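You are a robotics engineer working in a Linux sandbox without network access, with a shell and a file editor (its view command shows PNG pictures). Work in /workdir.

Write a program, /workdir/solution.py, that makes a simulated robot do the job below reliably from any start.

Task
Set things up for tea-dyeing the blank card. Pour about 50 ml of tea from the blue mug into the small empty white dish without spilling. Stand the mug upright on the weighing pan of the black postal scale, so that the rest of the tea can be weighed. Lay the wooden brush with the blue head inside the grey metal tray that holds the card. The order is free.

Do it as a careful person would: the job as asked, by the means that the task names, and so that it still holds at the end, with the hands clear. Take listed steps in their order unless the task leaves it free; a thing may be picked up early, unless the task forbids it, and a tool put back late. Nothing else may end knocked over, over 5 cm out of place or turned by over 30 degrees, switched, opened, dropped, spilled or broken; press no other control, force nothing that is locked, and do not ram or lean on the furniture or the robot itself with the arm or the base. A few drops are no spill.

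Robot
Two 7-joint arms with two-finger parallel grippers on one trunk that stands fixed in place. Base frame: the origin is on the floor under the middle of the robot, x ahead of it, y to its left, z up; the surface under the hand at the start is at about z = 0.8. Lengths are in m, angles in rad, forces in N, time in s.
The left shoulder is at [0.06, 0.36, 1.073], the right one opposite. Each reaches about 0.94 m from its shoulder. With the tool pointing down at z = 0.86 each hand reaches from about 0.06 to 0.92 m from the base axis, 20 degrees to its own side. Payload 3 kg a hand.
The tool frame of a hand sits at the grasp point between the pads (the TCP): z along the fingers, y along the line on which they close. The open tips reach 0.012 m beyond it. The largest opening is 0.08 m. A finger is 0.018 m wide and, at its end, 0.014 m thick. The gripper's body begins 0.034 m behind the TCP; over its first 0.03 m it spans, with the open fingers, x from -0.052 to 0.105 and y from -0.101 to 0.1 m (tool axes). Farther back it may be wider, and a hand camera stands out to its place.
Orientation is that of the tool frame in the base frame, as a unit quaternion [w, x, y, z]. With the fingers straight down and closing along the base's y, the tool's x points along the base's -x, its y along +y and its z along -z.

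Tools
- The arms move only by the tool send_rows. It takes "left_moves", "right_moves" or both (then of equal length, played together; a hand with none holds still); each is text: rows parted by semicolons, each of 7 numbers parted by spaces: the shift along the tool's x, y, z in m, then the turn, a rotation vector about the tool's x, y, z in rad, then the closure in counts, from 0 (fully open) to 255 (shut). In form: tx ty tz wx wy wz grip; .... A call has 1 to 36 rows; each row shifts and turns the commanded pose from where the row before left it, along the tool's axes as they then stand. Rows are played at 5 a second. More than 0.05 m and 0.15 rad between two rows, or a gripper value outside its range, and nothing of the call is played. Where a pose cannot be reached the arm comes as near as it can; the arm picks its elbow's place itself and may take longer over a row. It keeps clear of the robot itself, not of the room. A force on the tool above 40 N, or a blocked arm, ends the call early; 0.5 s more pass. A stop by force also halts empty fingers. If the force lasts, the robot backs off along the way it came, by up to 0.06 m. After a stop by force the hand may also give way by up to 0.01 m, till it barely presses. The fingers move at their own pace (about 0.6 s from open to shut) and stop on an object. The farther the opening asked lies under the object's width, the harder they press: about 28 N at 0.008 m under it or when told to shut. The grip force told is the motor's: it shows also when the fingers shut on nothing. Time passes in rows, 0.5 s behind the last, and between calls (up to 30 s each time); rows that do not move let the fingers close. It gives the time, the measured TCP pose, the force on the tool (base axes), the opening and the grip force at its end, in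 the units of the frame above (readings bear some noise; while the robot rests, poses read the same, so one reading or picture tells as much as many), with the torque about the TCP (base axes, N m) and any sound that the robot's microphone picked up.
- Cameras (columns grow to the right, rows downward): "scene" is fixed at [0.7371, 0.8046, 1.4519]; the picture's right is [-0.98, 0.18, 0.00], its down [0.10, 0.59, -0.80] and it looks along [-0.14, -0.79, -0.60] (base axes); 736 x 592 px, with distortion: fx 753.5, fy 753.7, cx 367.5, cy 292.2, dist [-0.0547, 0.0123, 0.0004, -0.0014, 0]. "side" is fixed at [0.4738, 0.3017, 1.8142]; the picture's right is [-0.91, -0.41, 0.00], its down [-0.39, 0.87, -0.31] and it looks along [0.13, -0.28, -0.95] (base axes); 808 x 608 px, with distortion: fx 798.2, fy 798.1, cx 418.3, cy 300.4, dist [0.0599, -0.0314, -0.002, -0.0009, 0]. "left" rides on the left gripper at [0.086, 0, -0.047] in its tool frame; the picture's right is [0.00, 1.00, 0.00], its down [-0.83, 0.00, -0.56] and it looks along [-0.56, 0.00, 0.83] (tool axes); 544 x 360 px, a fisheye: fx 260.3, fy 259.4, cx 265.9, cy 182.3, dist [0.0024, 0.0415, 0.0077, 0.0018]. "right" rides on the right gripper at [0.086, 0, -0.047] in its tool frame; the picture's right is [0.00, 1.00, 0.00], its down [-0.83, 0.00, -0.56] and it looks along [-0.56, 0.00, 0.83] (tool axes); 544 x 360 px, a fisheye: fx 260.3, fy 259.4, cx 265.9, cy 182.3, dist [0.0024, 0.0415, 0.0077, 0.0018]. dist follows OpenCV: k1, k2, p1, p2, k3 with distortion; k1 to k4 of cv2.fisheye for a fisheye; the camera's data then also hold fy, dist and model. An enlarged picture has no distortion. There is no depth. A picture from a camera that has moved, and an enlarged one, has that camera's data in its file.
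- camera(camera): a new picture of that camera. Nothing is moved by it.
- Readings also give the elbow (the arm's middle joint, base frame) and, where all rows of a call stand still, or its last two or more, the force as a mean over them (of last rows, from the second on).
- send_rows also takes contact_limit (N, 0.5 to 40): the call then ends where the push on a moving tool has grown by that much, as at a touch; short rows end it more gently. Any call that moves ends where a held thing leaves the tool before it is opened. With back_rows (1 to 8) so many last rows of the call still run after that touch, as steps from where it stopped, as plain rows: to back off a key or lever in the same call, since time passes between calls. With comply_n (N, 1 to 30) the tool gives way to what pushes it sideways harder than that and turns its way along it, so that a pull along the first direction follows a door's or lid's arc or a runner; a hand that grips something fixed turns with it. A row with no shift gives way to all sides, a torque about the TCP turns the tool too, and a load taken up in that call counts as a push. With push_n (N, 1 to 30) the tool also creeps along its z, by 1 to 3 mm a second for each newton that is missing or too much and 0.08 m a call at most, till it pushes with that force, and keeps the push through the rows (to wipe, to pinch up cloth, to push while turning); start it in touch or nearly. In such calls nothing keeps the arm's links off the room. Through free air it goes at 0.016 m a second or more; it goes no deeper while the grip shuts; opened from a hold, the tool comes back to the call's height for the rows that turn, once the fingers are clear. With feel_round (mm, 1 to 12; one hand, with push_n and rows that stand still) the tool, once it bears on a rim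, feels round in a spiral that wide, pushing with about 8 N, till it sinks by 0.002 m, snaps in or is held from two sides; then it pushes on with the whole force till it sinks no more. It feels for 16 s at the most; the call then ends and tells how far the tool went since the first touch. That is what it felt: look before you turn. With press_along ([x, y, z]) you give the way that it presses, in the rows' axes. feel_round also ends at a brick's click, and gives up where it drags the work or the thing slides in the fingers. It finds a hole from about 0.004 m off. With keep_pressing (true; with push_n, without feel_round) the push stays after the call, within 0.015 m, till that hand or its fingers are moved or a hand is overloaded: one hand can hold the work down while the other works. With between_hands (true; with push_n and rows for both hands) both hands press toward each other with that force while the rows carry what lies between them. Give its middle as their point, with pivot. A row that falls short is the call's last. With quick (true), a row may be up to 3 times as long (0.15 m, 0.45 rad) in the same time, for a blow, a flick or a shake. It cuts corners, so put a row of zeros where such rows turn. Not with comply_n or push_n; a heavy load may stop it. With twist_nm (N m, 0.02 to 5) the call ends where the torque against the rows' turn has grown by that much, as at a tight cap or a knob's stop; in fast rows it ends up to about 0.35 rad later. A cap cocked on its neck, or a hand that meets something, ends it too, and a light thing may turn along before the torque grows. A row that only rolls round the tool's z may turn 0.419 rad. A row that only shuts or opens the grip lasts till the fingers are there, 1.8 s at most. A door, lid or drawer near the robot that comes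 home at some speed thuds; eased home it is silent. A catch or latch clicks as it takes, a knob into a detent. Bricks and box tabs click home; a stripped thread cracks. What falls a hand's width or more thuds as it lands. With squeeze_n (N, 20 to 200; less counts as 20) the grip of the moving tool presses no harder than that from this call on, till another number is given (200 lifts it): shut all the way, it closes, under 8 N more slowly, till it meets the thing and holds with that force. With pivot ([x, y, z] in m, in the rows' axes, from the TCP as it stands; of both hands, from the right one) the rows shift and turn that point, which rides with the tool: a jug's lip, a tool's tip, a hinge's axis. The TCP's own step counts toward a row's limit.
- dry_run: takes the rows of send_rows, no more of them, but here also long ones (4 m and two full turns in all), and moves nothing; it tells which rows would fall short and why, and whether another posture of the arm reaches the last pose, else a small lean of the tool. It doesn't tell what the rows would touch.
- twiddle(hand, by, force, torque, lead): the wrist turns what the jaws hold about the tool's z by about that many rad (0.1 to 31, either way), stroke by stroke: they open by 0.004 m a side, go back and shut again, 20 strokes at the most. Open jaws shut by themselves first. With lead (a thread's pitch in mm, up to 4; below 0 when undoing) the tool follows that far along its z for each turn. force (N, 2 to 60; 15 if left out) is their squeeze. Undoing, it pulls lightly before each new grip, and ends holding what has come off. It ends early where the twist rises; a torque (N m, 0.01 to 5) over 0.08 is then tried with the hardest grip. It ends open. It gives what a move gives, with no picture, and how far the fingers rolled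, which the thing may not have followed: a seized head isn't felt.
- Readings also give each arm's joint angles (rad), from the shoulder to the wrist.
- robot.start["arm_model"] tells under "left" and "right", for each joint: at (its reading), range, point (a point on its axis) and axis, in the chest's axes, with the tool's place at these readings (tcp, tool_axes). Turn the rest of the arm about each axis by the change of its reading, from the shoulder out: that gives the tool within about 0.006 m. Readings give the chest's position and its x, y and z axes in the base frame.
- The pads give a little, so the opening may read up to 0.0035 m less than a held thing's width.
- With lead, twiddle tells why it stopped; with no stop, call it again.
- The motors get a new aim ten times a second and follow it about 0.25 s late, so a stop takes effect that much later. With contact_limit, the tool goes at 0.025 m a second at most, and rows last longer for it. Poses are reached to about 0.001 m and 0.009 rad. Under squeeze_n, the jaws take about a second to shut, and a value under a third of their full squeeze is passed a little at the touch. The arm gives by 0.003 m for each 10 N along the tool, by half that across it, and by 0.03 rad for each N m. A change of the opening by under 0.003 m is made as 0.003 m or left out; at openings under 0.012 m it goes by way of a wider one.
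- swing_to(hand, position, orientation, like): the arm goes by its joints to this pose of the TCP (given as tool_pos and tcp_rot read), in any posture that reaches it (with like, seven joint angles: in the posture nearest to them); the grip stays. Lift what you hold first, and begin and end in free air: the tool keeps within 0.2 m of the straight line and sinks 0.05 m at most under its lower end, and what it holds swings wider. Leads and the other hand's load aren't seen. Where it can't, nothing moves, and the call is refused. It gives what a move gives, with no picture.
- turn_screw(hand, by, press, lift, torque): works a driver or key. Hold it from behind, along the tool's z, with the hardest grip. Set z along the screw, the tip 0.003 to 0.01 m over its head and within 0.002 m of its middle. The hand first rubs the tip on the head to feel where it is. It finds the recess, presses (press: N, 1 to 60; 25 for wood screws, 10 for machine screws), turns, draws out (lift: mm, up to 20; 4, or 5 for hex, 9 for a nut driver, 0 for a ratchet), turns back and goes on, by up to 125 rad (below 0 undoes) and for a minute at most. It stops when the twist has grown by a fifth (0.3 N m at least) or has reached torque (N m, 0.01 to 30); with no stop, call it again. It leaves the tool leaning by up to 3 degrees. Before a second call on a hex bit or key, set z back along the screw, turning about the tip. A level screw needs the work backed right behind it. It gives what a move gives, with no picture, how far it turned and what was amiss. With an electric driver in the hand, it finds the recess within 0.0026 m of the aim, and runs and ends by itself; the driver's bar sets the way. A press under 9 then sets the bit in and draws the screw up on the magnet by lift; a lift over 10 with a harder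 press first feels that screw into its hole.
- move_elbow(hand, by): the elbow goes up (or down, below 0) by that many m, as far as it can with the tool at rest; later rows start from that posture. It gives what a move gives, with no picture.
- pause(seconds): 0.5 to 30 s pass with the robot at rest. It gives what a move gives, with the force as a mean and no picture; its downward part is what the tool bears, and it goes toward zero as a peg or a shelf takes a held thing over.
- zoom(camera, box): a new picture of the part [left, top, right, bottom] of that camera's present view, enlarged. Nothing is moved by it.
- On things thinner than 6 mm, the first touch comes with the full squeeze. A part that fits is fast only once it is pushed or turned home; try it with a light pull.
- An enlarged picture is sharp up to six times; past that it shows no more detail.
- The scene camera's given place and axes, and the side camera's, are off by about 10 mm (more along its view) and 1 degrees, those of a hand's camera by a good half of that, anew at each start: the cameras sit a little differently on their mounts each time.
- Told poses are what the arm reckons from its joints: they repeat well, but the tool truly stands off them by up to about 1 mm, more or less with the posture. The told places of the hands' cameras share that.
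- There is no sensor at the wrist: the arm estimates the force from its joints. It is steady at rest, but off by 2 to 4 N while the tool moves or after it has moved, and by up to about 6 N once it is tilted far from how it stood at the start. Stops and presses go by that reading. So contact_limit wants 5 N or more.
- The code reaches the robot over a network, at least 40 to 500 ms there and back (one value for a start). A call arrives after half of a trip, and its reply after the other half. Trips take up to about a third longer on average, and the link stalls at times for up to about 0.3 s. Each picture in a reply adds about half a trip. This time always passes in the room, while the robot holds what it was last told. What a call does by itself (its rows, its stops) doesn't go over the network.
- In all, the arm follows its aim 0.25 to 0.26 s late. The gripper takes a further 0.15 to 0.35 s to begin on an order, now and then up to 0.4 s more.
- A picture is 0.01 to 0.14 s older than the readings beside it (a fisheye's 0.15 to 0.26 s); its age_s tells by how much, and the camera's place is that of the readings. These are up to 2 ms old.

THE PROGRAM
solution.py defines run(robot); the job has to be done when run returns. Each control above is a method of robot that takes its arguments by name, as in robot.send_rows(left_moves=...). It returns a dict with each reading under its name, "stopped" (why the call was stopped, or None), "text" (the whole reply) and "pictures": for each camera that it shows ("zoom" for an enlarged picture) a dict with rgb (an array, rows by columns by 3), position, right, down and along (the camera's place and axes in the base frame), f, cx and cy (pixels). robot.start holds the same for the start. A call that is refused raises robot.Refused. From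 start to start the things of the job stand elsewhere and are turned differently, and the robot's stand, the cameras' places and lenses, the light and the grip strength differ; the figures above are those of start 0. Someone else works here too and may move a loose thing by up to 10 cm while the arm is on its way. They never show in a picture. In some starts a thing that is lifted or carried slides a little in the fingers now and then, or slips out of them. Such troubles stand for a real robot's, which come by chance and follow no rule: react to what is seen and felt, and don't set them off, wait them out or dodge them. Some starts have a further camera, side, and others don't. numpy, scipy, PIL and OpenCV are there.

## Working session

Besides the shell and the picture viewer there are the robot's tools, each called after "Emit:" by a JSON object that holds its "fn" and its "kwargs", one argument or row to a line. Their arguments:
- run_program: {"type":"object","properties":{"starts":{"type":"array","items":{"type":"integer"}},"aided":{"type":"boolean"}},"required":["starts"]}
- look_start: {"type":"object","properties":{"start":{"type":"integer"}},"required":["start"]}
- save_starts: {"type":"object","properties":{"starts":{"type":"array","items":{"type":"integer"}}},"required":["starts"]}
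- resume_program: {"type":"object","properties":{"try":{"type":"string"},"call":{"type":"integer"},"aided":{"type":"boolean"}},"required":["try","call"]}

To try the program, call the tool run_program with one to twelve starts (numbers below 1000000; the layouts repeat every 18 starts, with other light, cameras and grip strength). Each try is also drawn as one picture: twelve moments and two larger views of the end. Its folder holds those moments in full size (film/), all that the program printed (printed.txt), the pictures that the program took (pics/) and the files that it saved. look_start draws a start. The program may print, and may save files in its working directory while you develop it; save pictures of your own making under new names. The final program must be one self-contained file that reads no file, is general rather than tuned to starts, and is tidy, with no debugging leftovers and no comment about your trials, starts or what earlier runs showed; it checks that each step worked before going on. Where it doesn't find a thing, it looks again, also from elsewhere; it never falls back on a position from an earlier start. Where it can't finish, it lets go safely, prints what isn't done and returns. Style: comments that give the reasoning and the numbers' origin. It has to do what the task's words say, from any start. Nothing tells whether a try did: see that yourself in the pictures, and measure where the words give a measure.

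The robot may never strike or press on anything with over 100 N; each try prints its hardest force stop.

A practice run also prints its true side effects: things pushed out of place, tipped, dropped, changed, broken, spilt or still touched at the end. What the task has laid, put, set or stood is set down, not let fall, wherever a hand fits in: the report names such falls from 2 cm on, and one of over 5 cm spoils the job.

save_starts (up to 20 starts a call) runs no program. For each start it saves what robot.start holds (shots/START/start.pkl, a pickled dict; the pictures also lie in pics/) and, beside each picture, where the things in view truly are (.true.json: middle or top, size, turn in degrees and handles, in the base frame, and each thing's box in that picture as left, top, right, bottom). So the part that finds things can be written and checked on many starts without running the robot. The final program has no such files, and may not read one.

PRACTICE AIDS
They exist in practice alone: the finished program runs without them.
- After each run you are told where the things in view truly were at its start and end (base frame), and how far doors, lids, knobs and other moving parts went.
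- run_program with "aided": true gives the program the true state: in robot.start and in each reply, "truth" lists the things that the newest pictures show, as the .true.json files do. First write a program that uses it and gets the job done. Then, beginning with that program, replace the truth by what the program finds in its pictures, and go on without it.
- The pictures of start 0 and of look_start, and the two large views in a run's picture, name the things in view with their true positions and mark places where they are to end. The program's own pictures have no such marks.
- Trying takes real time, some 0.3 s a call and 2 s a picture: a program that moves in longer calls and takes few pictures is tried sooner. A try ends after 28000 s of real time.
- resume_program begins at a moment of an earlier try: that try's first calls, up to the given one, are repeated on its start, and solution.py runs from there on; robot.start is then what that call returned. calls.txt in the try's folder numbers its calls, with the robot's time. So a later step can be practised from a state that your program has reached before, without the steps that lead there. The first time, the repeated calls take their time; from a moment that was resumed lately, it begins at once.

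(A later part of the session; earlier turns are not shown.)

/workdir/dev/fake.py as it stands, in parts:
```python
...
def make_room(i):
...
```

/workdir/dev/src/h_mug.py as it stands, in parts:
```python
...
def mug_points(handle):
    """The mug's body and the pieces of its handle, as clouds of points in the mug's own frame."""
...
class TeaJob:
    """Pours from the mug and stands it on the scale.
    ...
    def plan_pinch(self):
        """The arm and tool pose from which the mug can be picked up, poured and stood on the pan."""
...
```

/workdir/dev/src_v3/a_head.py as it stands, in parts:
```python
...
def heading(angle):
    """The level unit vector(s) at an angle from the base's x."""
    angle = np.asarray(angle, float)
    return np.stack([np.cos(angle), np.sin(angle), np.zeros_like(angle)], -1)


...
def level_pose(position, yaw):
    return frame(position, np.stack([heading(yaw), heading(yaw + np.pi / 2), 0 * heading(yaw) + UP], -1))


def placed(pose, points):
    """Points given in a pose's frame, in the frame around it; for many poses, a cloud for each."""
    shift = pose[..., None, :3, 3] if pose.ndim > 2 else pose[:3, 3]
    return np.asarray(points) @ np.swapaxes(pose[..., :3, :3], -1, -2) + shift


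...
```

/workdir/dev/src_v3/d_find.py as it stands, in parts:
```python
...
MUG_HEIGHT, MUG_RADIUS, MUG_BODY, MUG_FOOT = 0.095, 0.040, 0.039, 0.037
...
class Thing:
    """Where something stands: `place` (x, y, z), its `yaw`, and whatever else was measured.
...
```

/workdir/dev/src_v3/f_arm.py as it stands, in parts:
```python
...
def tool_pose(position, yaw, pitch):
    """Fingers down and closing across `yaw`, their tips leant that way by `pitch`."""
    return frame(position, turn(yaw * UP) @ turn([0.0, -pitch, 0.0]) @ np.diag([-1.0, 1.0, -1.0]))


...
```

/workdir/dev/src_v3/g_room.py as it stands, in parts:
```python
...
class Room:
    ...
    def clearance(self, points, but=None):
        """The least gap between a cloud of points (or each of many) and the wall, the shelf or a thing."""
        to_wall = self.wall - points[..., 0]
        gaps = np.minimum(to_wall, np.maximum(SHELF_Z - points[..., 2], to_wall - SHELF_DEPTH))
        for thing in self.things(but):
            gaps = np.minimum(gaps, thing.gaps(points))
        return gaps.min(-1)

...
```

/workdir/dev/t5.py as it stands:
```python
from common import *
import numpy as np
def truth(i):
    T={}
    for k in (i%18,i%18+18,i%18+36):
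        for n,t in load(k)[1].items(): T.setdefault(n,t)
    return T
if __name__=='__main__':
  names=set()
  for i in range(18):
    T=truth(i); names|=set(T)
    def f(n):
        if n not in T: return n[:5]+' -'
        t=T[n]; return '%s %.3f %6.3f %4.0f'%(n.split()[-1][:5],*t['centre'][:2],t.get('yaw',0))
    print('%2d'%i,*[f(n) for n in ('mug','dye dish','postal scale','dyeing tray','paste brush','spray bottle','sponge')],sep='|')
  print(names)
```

```bash
cd /workdir/dev && cat src/d_find.py
```

```text
# ------------------------------------------------------------------ the things (sizes in m)

COUNTER_Z = 0.8
COUNTER_DEPTH = 0.45
MUG_HEIGHT, MUG_RADIUS, MUG_BODY, MUG_FOOT = 0.095, 0.040, 0.039, 0.037
MUG_DEPTH, MUG_BORE = 0.0885, 0.0343
MUG_GLAZE = 0.0382          # radius at which the blue glaze meets the white on top of the rim
# The middle line of the handle: distance from the mug's axis, height over its foot.
MUG_HANDLE = np.array([(0.047, 0.081), (0.056, 0.081), (0.065, 0.074), (0.071, 0.060),
                       (0.069, 0.046), (0.060, 0.033), (0.049, 0.026)])
DISH_HEIGHT, DISH_RADIUS = 0.030, 0.042
DISH_RIDGE = 0.0412         # radius of the top of its rim
TIN_HEIGHT, TIN_RADIUS = 0.022, 0.035
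SCALE_SIZE, SCALE_HEIGHT = (0.22, 0.17), 0.018
SCALE_DISPLAY, SCALE_PAN = -0.086, 0.018    # their middles along the scale's length
TRAY_SIZE, TRAY_HEIGHT = (0.24, 0.18), 0.014
BRUSH_LENGTH, BRUSH_WIDTH, BRUSH_HEAD, BRUSH_THICKNESS = 0.206, 0.036, 0.058, 0.008


class Thing:
    """Where something stands: `place` (x, y, z), its `yaw`, and whatever else was measured.

    To the hands it is a block: a rectangle of `size`, grown by `radius`, that ends at `top`.
    """

    def __init__(self, place, yaw=0.0, size=(0.0, 0.0), radius=0.0, top=None, **more):
        self.place, self.yaw = np.array(place, float), float(yaw)
        self.size, self.radius = np.array(size, float), radius
        self.top = self.place[2] if top is None else top
        self.__dict__.update(more)

    def pose(self):
        return level_pose(self.place, self.yaw)

    def local(self, points):
        """Points in the thing's own level axes."""
        return (np.asarray(points) - self.place) @ self.pose()[:3, :3]

    def beside(self, points):
        """How far points are outside the thing, seen from above."""
        local = np.abs(self.local(points))
        along, across = local[..., 0] - self.size[0] / 2, local[..., 1] - self.size[1] / 2
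        return (np.hypot(np.maximum(along, 0), np.maximum(across, 0))
                + np.minimum(np.maximum(along, across), 0) - self.radius)

    def gaps(self, points):
        return np.maximum(self.beside(points), points[..., 2] - self.top)


class Survey:
    """Pictures laid over one another as a map of the counter, or of its part `around` a thing."""

    def __init__(self, views, around=None, reach=0.28, cell=0.002):
        low, high = (0.30, -0.62), (1.04, 0.66)
        if around is not None:
            low, high = around.place - reach, around.place + reach
        self.xs, self.ys = (np.arange(low[k], high[k], cell) for k in (0, 1))
        self.cells = np.stack(np.meshgrid(self.xs, self.ys, [0.0], indexing="ij"), -1)[:, :, 0]
        self.views, self.cell = views, cell
        self.laid = {}

    def lay(self, images, height):
        """Each view's image at that height over the counter, and where the view has sight."""
        if height not in self.laid:
            points = self.cells + (COUNTER_Z + height) * UP
            self.laid[height] = ([view.pixels(points).astype(np.float32) for view in self.views],
                                 np.array([in_sight(view, points) for view in self.views]))
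        pixels, seen = self.laid[height]
        return np.array([cv2.remap(image.astype(np.float32), at, None, cv2.INTER_LINEAR)
                         for image, at in zip(images, pixels)]), seen

    def colour(self, name, height):
        """The share of the views in which each cell has that colour."""
        maps, seen = self.lay([view.colours[name] for view in self.views], height)
        return (maps * seen).sum(0) / np.maximum(seen.sum(0), 1)

    def edges(self, height):
        """Edge strength (0 to 1) with the doubled angle of its normal as two layers; sight as a third.

        Doubling makes it blind to which side is lighter, since glare turns the tray from dark to
        white; faint edges count almost as much as strong ones, since the dish is white on white.
        """
        # Enlarged pictures are finer than the map; smoothing them first takes out their grain.
        images = [view.brightness() if view.fisheye else cv2.GaussianBlur(view.brightness(), (0, 0), 1.5)
                  for view in self.views]
        maps, seen = self.lay(images, height)
        total = np.zeros(maps.shape[1:], complex)
        for image, mask in zip(maps, seen):
            slope = ndimage.gaussian_filter(image, 0.7, (1, 0)) + 1j * ndimage.gaussian_filter(image, 0.7, (0, 1))
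            total += mask * slope ** 2 / (np.abs(slope) ** 2 + 0.02 ** 2)
        total /= np.maximum(seen.sum(0), 1)
        return [cv2.GaussianBlur(layer.astype(np.float32), (0, 0), 0.8)
                for layer in (total.real, total.imag, seen.any(0))]

    def match(self, edges, outline):
        """For an outline centred on each cell: the share of it that lies along edges, and that is in sight."""
        points, outward = outline[0], outline[2]
        spots = np.rint(points[:, :2] / self.cell).astype(int)
        half = np.abs(spots).max()
        doubled = (outward[:, 0] + 1j * outward[:, 1]) ** 2
        sums = []
        for layer, weights in zip(edges, (doubled.real, doubled.imag, 1.0)):
            kernel = np.zeros((2 * half + 1,) * 2, np.float32)
            np.add.at(kernel, tuple((spots + half).T), weights / len(points))
            sums.append(cv2.filter2D(layer, -1, kernel, borderType=cv2.BORDER_CONSTANT))
        return sums[0] + sums[1], sums[2]

    def best(self, score, allowed, height):
        cell = np.unravel_index(np.where(allowed, score, -1).argmax(), score.shape)
        return self.cells[cell] + (COUNTER_Z + height) * UP, score[cell] if allowed[cell] else -1

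    def best_rectangle(self, size, height, allowed, yaws=np.radians(np.arange(-90, 90, 4))):
        """The rectangle that best lies along the edges. Up to three fifths of it may be out of sight."""
        edges = self.edges(height)

        def best_at(yaw):
            found, seen = self.match(edges, rectangle_outline((0, 0, 0), yaw, size))
            place, score = self.best(found / np.maximum(seen, 0.4), allowed, height)
            return Thing(place, yaw, size, score=score)

        rough = max(map(best_at, yaws), key=lambda one: one.score)
        return max(map(best_at, rough.yaw + np.radians([-2, -1, 0, 1, 2])), key=lambda one: one.score)

    def rings(self, radius, height, least=6):
        """For each cell, how well the worse half of a ring round it lies along the edges.

        A corner or a handle fits a part of a ring; only a round thing fits it on all sides.
        Of the ring's eight arcs, `least` should be in sight.
        """
        edges = self.edges(height)
        arcs = np.linspace(0, 2 * np.pi, 120, endpoint=False).reshape(8, -1)
        found, seen = np.stack([self.match(edges, circle_outline(np.zeros(3), radius, arc)) for arc in arcs], 1)
        scores = np.sort(np.where(seen > 0.6, found / np.maximum(seen, 0.6), 1.0), 0)
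        half = ((seen > 0.6).sum(0) + 1) // 2
        return (scores * (np.arange(8)[:, None, None] < half)).sum(0) / np.maximum(half, least / 2)

    def off(self, things, margin):
        """The cells that are further than `margin` outside these things."""
        clear = np.ones(self.cells.shape[:2], bool)
        for thing in things:
            if thing is not None:
                clear &= thing.beside(self.cells) > margin
        return clear

    def blobs(self, mask):
        """The connected patches of a mask as arrays of cells, largest first."""
        labels, count = ndimage.label(mask, np.ones((3, 3)))
        sizes = np.bincount(labels.ravel(), minlength=count + 1)[1:]
        return [self.cells[labels == label + 1] for label in np.argsort(-sizes)[:6]]


def rectangle_outline(place, yaw, size, gap=0.004):
    """A level rectangle's sides, short of the corners, which may be rounded."""
    rows = []
    for side in range(4):
        outward, along = heading(yaw + side * np.pi / 2), heading(yaw + (side + 1) * np.pi / 2)
        half = size[1 - side % 2] / 2 - 0.012
        rows += [(place + outward * size[side % 2] / 2 + along * at, along, outward)
                 for at in np.arange(-half, half, gap)]
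    return tuple(np.stack(rows, 1))


def circle_outline(centre, radius, angles=np.linspace(0, 2 * np.pi, 120, endpoint=False)):
    return centre + radius * heading(angles), heading(angles + np.pi / 2), heading(angles)


def find_wall(survey):
    """The x of the wall, erring to the near side."""
    middle = np.abs(survey.ys - 0.05) < 0.35
    lines = np.sqrt(np.clip(survey.edges(0.0)[0][:, middle].mean(1), 0, None))
    # Three long edges: the foot of the wall, and the counter's front 0.44 and 0.458 m before it.
    score = sum(np.interp(survey.xs - before, survey.xs, lines, left=0.0) for before in (0.0, 0.44, 0.458))
    return survey.xs[score.argmax()] - 0.006


def find_scale(survey, on_counter):
    """The scale, with its yaw pointing from the display to the pan; None if it isn't seen."""
    maps, seen = survey.lay([view.brightness() for view in survey.views], SCALE_HEIGHT)
    # Glare lies elsewhere in each view, so the darkest view tells the top's own shade.
    shade = np.array([image - np.percentile(image[mask & on_counter], 75) if (mask & on_counter).any() else image
                      for image, mask in zip(maps, seen)])
    shade = np.where(seen, shade, 0.0).min(0)
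    dark = ndimage.uniform_filter((shade < -1.0).astype(float), round(0.14 / survey.cell))
    scale = survey.best_rectangle(SCALE_SIZE, SCALE_HEIGHT, on_counter & (dark > 0.5))
    if scale.score < 0.35:
        return None
    local = scale.local(survey.cells)
    ends = [np.median(shade[(np.abs(local[..., 0] - side * SCALE_DISPLAY) < 0.010) & (np.abs(local[..., 1]) < 0.026)])
            for side in (1, -1)]
    if ends[1] > ends[0]:
        scale.yaw = wrap(scale.yaw + np.pi)
    return scale


def find_tray(survey, on_counter, scale):
    """The tray: a rectangle of its size that is not the scale; or None."""
    tray = survey.best_rectangle(TRAY_SIZE, TRAY_HEIGHT, on_counter & survey.off([scale], 0.06))
    return tray if tray.score > 0.3 else None


def find_rings(survey, allowed, radius, height):
    """Up to three places where a round thing of that size may stand, the likeliest first."""
    score, found = survey.rings(radius, height), []
    for _ in range(3):
        place, fit = survey.best(score, allowed & survey.off(found, 0.01), height)
        if fit > 0.15:
            found.append(Thing(place, radius=radius, score=fit))
    return found


def confirm_dish(view, near, within=0.015, least=6):
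    """The dish, if a close or enlarged picture shows its rim `within` that far of there; else None."""
    survey = Survey([view], near, within + 0.05, 0.001)
    close = level_distance(survey.cells, near.place) < within
    place, score = survey.best(survey.rings(DISH_RIDGE, DISH_HEIGHT, least), close, DISH_HEIGHT)
    print("dish", np.round(place, 4), round(float(score), 2), round(float(survey.rings(TIN_RADIUS, TIN_HEIGHT)[close].max()), 2), in_sight(view, circle_outline(place, DISH_RIDGE)[0]).mean().round(2))  #DEV
    # The paste tin is pale and round too, but a little smaller.
    if score < max(0.48, survey.rings(TIN_RADIUS, TIN_HEIGHT)[close].max() - 0.05):
        return None
    return Thing(place, radius=DISH_RADIUS, score=score)


def still_there(view, thing):
    """Whether a rectangular thing's edges lie within 0.016 m of where they were, and no better elsewhere."""
    survey, height = Survey([view], thing), thing.top - COUNTER_Z
    apart = level_distance(survey.cells, thing.place)
    here, elsewhere = (survey.best_rectangle(thing.size, height, apart < reach, thing.yaw + np.radians([-4, 0, 4]))
                       for reach in (0.016, 0.12))
    print("there", np.round(here.place - thing.place, 3), round(float(here.score), 2), np.round(elsewhere.place - thing.place, 3), round(float(elsewhere.score), 2))  #DEV
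    return here.score > max(0.4, elsewhere.score - 0.1)


def mug_votes(views, feet):
    """For each place that a mug's foot might have: the signs for it less those against, and their number."""
    votes, counts = 0, 0
    for view in views:
        sight = view.position - feet.mean(0)
        half = np.arccos(min(MUG_RADIUS / np.hypot(*sight[:2]), 0.7))
        front = heading(bearing(sight) + half * np.linspace(-0.8, 0.8, 7))
        flanks = heading(bearing(sight) + half * np.array([-1, 1]))
        # Blue on the wall that faces the camera; not blue beside it, before it, or in the opening.
        inside = [front * (MUG_BODY - 0.001) + height * UP for height in (0.014, 0.035, 0.060, 0.087)]
        outside = [flanks * (MUG_RADIUS + 0.006) + height * UP for height in (0.015, 0.04, 0.06, 0.08)]
        outside += [front * (MUG_RADIUS + 0.006), front * 0.030 + MUG_HEIGHT * UP]
        for offsets, sign in ((inside, 1), (outside, -1)):
            points = feet[:, None] + np.vstack(offsets)
            seen = in_sight(view, points)
            blue = sample(view.colours["blue"], view.pixels(points))
            votes, counts = votes + (sign * (2 * blue - 1) * seen).sum(1), counts + seen.sum(1)
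    return votes, counts


def find_mug(survey, on_counter, scale):
    """The mug: `place` is the middle of its rim and `yaw` points to its handle; or None."""
    steps = np.arange(-0.05, 0.0501, 0.0025)
    # From steeply above, the mug may show less blue than the brush's head.
    for blob in survey.blobs(on_counter & (survey.colour("blue", 0.045) > 0.6))[:2]:
        feet = blob.mean(0) + COUNTER_Z * UP + np.stack(np.meshgrid(steps, steps, [0.0]), -1).reshape(-1, 3)
        if scale is not None:
            feet[scale.beside(feet) < 0, 2] = scale.top
        votes, counts = mug_votes(survey.views, feet)
        best = votes.argmax()
        if DEVOPT.get("v"): print("mugvote", np.round(feet[best], 3), round(votes[best]), counts[best])  #DEV
        if votes[best] > max(25, 0.6 * counts[best]):
            return Thing(feet[best] + MUG_HEIGHT * UP, handle_yaw(survey.views, feet[best]), radius=MUG_RADIUS,
                         score=votes[best] / counts[best])
    return None


def handle_yaw(views, foot):
    """The direction in which a handle would explain the blue seen outside the mug's body."""
    yaws = np.radians(np.arange(0, 360, 4))
    arcs = foot + heading(yaws)[:, None] * MUG_HANDLE[:, :1] + MUG_HANDLE[:, 1:] * UP
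    body = np.vstack([circle_outline(foot + height * UP, MUG_RADIUS + 0.003)[0] for height in (0, MUG_HEIGHT)])
    votes = np.zeros(len(yaws))
    for view in views:
        pixels = view.pixels(arcs)
        telling = in_sight(view, arcs) & (sample(view.shadow([body]), pixels) < 0.5)
        votes += ((2 * sample(view.colours["blue"], pixels) - 1) * telling).sum(1)
    return wrap(yaws[ndimage.gaussian_filter1d(votes, 1.5, mode="wrap").argmax()])


def find_brush(survey, on_counter):
    """The brush: `place` is its middle and `yaw` points to its head; or None."""
    wood, blue = (survey.colour(name, BRUSH_THICKNESS * 0.75) for name in ("wood", "blue"))
    best = None
    for blob in survey.blobs(on_counter & (ndimage.gaussian_filter(wood, 0.8) > 0.4)):
        if len(blob) < 60:
            break
        axis = np.linalg.svd(blob - blob.mean(0), full_matrices=False)[2][0]
        for ahead in (axis, -axis):
            aside = np.cross(UP, ahead)
            middles = blob.mean(0) + np.arange(-0.06, 0.11, 0.001)[:, None] * ahead

            def share(layer, first, last, width):
                strip = (np.linspace(first, last, 12)[:, None, None] * ahead
                         + np.array([-width, 0, width])[:, None] * aside).reshape(-1, 3)
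                cells = ((middles[:, None] + strip)[..., :2] - survey.cells[0, 0, :2]) / survey.cell
                return sample(layer, cells[..., ::-1]).mean(1)

            # Wood from the tail to the neck and no further, then blue to the tip.
            tail, neck, tip = -BRUSH_LENGTH / 2, BRUSH_LENGTH / 2 - BRUSH_HEAD, BRUSH_LENGTH / 2
            handle, head = share(wood, tail + 0.015, neck, 0.003), share(blue, neck, tip, 0.008)
            ends = (share(wood, neck - 0.01, neck, 0.003) - share(wood, neck, neck + 0.01, 0.003)
                    + share(wood, tail, tail + 0.02, 0.003) - share(wood, tail - 0.02, tail, 0.003))
            score = handle + 0.5 * head + 0.25 * ends
            at = score.argmax()
            if handle[at] > 0.45 and head[at] > 0.3 and (best is None or score[at] > best.score):
                best = Thing(middles[at] + (COUNTER_Z + BRUSH_THICKNESS) * UP, bearing(ahead),
                             (BRUSH_LENGTH, BRUSH_WIDTH), score=score[at])
    return best


def find_bystanders(survey, on_counter):
    """What else could be in the way of a hand or its load, by colour, as lists of upright cylinders."""
    found = {}
    # The spray bottle is 0.1 m wide and 0.225 m tall, the sponge 0.09 by 0.06 m and 0.032 m tall;
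    # the red things are the wax pellets in their tray, which is 0.09 by 0.07 m, and the tools for them.
    for colour, level, foot, radius, height, count in (("purple", 0.005, 0.065, 0.055, 0.23, 1),
                                                       ("green", 0.03, 0.13, 0.058, 0.033, 1),
                                                       ("red", 0.008, 0.13, 0.06, 0.013, 3)):
        # Grown by 0.01 m, so that labels and gaps don't split a patch.
        patches = ndimage.maximum_filter(survey.colour(colour, level) > 0.45, 11)
        for blob in survey.blobs(on_counter & patches)[:count]:
            if len(blob) * survey.cell ** 2 > 0.0015:
                # A tall thing is smeared over the map behind its foot.
                away = min((level_distance(blob, view.position) for view in survey.views), key=np.min)
                place = blob[away < away.min() + foot].mean(0) + COUNTER_Z * UP
                found.setdefault(colour, []).append(Thing(place, radius=radius, top=COUNTER_Z + height))
    return found
```

```bash
cd /workdir/dev && python3 t5.py | cut -c1-200 | head -18 && cat > t12.py <<'EOF'
from fake import *
from multiprocessing import Pool
import time
def one(i):
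    room,T=make_room(i); rng=np.random.default_rng(i); out=[]
    for a in room.arms: a.pose=tool_pose((0.5,0.17*a.side,1.1),0,0)
    m=T['mug']; y0=np.radians(m['yaw']); p0=np.array([*m['centre'][:2],0.895])-0.019*heading(y0)
    n=0
    while n<14:
        yaw=rng.uniform(-np.pi,np.pi)
        p=p0+rng.uniform(0,0.10)*heading(rng.uniform(0,7))
        room.mug=None
        pts=placed(level_pose(p,yaw),np.vstack(mug_points(0.0)))
        if room.clearance(pts)<0.003: continue
        n+=1
        room.mug=Thing(p,yaw,radius=MUG_RADIUS)
        job=TeaJob(room); job.volume=180
        try:
            arm,g,h=job.plan_pinch(); out.append(arm.name[0]+'%d'%round(10*np.arccos(-g[2,2])))
        except Trouble: out.append('X(w%.0f x%.0f y%.0f h%.0f)'%(1000*(room.wall-p[0]),1000*p[0],1000*p[1],np.degrees(yaw)))
    return '%2d '%i+' '.join(out)
t=time.time()
with Pool(8) as p:
    for l in p.map(one,range(18)): P(l)
P(time.time()-t)
EOF
python3 t12.py
```

```text
 0|mug 0.818  0.122  172|dish 0.579  0.077  157|scale 0.658  0.270  -90|tray 0.630 -0.087    3|brush 0.860 -0.074   66|bottl 0.878 -0.300  -90|spong 0.590 -0.300    0
 1|mug 0.811  0.073  141|dish 0.547  0.121 -163|scale 0.560  0.276  -90|tray 0.569 -0.109  -97|brush 0.770 -0.126  -97|bottl 0.780 -0.295  -90|spong 0.540 -0.350    0
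 2|mug 0.824  0.060  -66|dish 0.629  0.007   94|scale 0.597  0.170  -90|tray 0.545 -0.185   83|brush 0.801 -0.206  -74|bottl 0.817 -0.400  -90|spong 0.540 -0.400    0
 3|mug 0.801  0.057  -19|dish 0.580  0.134  -90|scale 0.610  0.274  -90|tray 0.610 -0.046  -90|brush 0.833 -0.129  156|bottl 0.830 -0.297  -90|spong 0.590 -0.350    0
 4|mug 0.810 -0.167  153|dish 0.530  0.045  -90|scale 0.560  0.185  -90|tray 0.560 -0.135  -90|brush 0.710 -0.215  -90|bottl 0.780 -0.385  -90|spong 0.540 -0.350    0
 5|mug 0.732  0.075   96|dish 0.480  0.136  -90|scale 0.510  0.276  -90|tray 0.510 -0.044  -90|brush 0.728 -0.109    9|bottl 0.730 -0.295  -90|spong 0.490 -0.350    0
 6|mug 0.813 -0.008 -162|dish 0.530  0.018  -90|scale 0.560  0.158  -90|tray 0.560 -0.162  -90|brush 0.764 -0.216  -57|bottl 0.780 -0.413  -90|spong 0.540 -0.350    0
 7|mug 0.782  0.076   79|dish 0.554  0.130  -90|scale 0.584  0.270  -90|tray 0.584 -0.050  -90|brush 0.788 -0.117  120|bottl 0.804 -0.300  -90|spong 0.540 -0.300    0
 8|mug 0.756  0.221  -22|dish 0.530  0.129  -90|scale 0.560  0.269  -90|tray 0.679 -0.058    2|brush 0.600 -0.255  178|bottl 0.780 -0.301  -90|spong 0.540 -0.350    0
 9|mug 0.799  0.152   73|dish 0.580  0.144  -90|scale 0.610  0.284  -90|tray 0.621 -0.175   88|brush 0.769 -0.072   78|bottl 0.830 -0.286  -90|spong 0.590 -0.350    0
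10|mug 0.707  0.192   79|dish 0.480  0.121  -90|scale 0.510  0.261  -90|tray 0.529 -0.166  -94|brush 0.715 -0.083  108|bottl 0.730 -0.309  -90|spong 0.490 -0.350    0
11|mug 0.805  0.082  136|dish 0.580  0.046  -90|scale 0.610  0.186  -90|tray 0.646 -0.133 -168|brush 0.865 -0.154  117|bottl 0.830 -0.384  -90|spong 0.590 -0.350    0
12|mug 0.725  0.124  -92|dish 0.530  0.116  -90|scale 0.560  0.256  -90|tray 0.566 -0.136   72|brush 0.746 -0.088  -94|bottl 0.780 -0.315  -90|spong 0.540 -0.350    0
13|mug 0.788  0.239   73|dish 0.530  0.197  -90|scale 0.560  0.337  -90|tray 0.560  0.017  -90|brush 0.649 -0.293  -97|bottl 0.780 -0.233  -90|spong 0.540 -0.300    0
14|mug 0.803  0.103  110|dish 0.530  0.031  -90|scale 0.560  0.171  -90|tray 0.560 -0.149  -90|brush 0.745 -0.084  111|bottl 0.780 -0.399  -90|spong 0.540 -0.350    0
15|mug 0.763  0.085  168|dish 0.526  0.080  -90|scale 0.556  0.220  -90|tray 0.502 -0.140 -101|brush 0.706 -0.119   58|spray -|spong 0.490 -0.350    0
16|mug 0.860  0.109 -168|dish 0.580  0.124  -90|scale 0.610  0.264  -90|tray 0.610 -0.056  -90|brush 0.815 -0.101 -143|spray -|spong 0.590 -0.350    0
17|mug 0.805 -0.059   88|dish 0.530  0.030  -90|scale 0.560  0.170  -90|tray 0.560 -0.150  -90|brush 0.767 -0.207  -27|bottl 0.780 -0.400  -90|spong 0.540 -0.350    0
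 0 l4 l1 l1 l1 l4 l4 l4 l2 l1 l1 l1 l1 l1 l3
 1 l1 l1 l1 l1 r5 l1 l4 l1 l2 l2 l5 l4 l4 r4
 2 r4 l1 l1 r5 r4 l1 l1 l4 l3 l3 l1 l5 r4 l3
 3 l2 l1 l1 l1 l2 l1 l1 l1 l1 l1 l1 l2 l1 l1
 4 r1 r1 r3 r1 r4 l5 r1 r4 r1 r4 r4 r4 X(w49 x831 y-180 h97) r1
 5 r1 l1 l1 l1 l1 r1 r3 r1 l1 l3 r3 l4 l1 l4
 6 r4 r4 r4 l5 l4 r3 l3 r2 r3 l4 r3 r1 r1 l1
 7 r4 l1 l1 l1 l5 l1 l1 l1 l1 l4 l1 l1 l1 l1
 8 l1 l1 l1 l1 l1 l1 l1 l1 l1 l1 l1 l1 l1 l1
 9 l1 l4 l4 l1 l2 l1 l1 l4 l1 l1 l2 l1 l1 l1
10 l1 l1 l1 l1 l1 l1 l1 l1 l1 l1 r4 l1 l1 X(w47 x783 y115 h96)
11 l3 l3 l3 l3 l5 l1 l4 l1 l1 l4 l3 l2 r5 l1
12 l1 l1 l1 l1 l1 l1 l2 l1 l1 l1 l1 l1 l4 l1
13 l1 l1 l1 l3 l1 l1 l1 l4 l1 l4 l1 l1 l1 l1
14 l4 l1 l1 l1 l1 l1 r4 l4 l1 r5 r5 r2 l4 l1
15 r2 r1 l4 l1 l1 l1 l4 l1 l1 r3 r4 r4 l4 l1
16 l5 l1 l3 l5 r5 l1 l4 X(w49 x881 y127 h61) l4 l1 l4 l4 l1 l3
17 r2 r3 r1 r1 r1 r1 r1 r1 r1 r1 l3 r1 r1 r1
36.4569878578186
```

```bash
cd /workdir/dev && cat > t13.py <<'EOF'
from fake import *
from multiprocessing import Pool
import time
def one(a):
    i,w,y=a
    room,T=make_room(i); out=[]; room.wall-=0.003
    room.brush=None
    for a in room.arms: a.pose=tool_pose((0.5,0.17*a.side,1.1),0,0)
    for d in range(0,360,15):
        yaw=np.radians(d); p=np.array([room.wall+0.003-w,y,0.895])
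        if p[0]+0.077*np.cos(yaw)>room.wall+0.003: out.append('..'); continue
        room.mug=Thing(p,yaw,radius=MUG_RADIUS)
        job=TeaJob(room); job.volume=180
        try:
            arm,g,h=job.plan_pinch(); out.append(arm.name[0]+'%d'%round(10*np.arccos(-g[2,2])))
        except Trouble: out.append('XX')
    return '%2d w%.3f y%5.2f '%(i,w,y)+' '.join(out)
t=time.time()
P(' '*17+' '.join('%2d'%(d//10) for d in range(0,360,15)))
with Pool(8) as p:
    for l in p.map(one,[(i,w,y) for i in (16,4) for w in (0.048,0.056,0.07) for y in (0.2,0.05,-0.15)]): P(l)
P(time.time()-t)
EOF
python3 t13.py
```

```text
                  0  1  3  4  6  7  9 10 12 13 15 16 18 19 21 22 24 25 27 28 30 31 33 34
16 w0.048 y 0.20 .. .. .. .. XX XX XX l5 l4 l4 l4 l4 l4 l4 l4 l4 l5 XX l5 l4 l4 .. .. ..
16 w0.048 y 0.05 .. .. .. .. XX XX XX l5 l5 l5 l5 l5 l5 l5 l5 l5 XX XX l5 l5 l5 .. .. ..
16 w0.048 y-0.15 .. .. .. .. r4 r4 r5 XX r5 r4 r4 r4 r4 r4 r4 r4 r4 r5 XX XX XX .. .. ..
16 w0.056 y 0.20 .. .. .. l5 XX XX XX l4 l4 l4 l4 l4 l4 l4 l4 l4 l5 XX l4 l4 l4 l4 .. ..
16 w0.056 y 0.05 .. .. .. l5 XX XX XX l4 l4 l4 l4 l4 l4 l5 l5 l5 l5 XX l4 l4 l4 l4 .. ..
16 w0.056 y-0.15 .. .. .. r4 r4 r4 r4 XX r5 r4 r4 r4 r4 r4 r4 r4 r4 r4 XX XX XX r5 .. ..
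16 w0.070 y 0.20 .. .. l3 l4 l4 l4 l4 l4 l3 l3 l2 l2 l2 l2 l2 l3 l4 l4 l4 l3 l3 l2 l2 ..
16 w0.070 y 0.05 .. .. l5 r5 r5 r5 l4 l4 l4 l4 l4 l4 l4 l4 l4 l5 r5 l4 l4 l4 l4 l4 l4 ..
16 w0.070 y-0.15 .. .. r4 r4 r4 r4 r4 r4 r4 r4 r4 r4 r4 r4 r4 r4 r4 r4 r3 XX r4 r4 r4 ..
 4 w0.048 y 0.20 .. .. .. .. XX XX XX l5 l4 l4 l4 l4 l4 l4 l4 l4 l5 XX l5 l4 l4 .. .. ..
 4 w0.048 y 0.05 .. .. .. .. r5 r5 r5 l5 l4 l4 l4 l4 l4 l4 l4 l4 r5 r5 l5 l4 l4 .. .. ..
 4 w0.048 y-0.15 .. .. .. .. r4 r4 r5 XX r5 r4 r4 r4 r4 r4 r4 r4 r4 r5 XX XX XX .. .. ..
 4 w0.056 y 0.20 .. .. .. l5 XX XX XX l4 l4 l4 l4 l4 l4 l4 l4 l4 l5 XX l4 l4 l4 l4 .. ..
 4 w0.056 y 0.05 .. .. .. r5 r5 r4 r4 l4 l4 l4 l4 l4 l4 l4 l4 l4 r4 r4 l4 l4 l4 l4 .. ..
 4 w0.056 y-0.15 .. .. .. r3 r3 r4 r4 XX r5 r4 r4 r3 r3 r3 r3 r3 r4 r4 XX XX XX r5 .. ..
 4 w0.070 y 0.20 .. .. l3 l4 l4 l4 l4 l4 l3 l3 l2 l1 l1 l1 l1 l3 l4 l4 l4 l3 l3 l2 l1 ..
 4 w0.070 y 0.05 .. .. l3 r4 r4 r4 r4 l4 l3 l3 l2 l2 l2 l2 l3 l3 r4 r4 l4 l3 l3 l2 l2 ..
 4 w0.070 y-0.15 .. .. r1 r1 r1 r2 r4 r4 r4 r3 r1 r1 r1 r1 r1 r1 r2 r4 r4 r4 r4 r4 r3 ..
43.943599700927734
```

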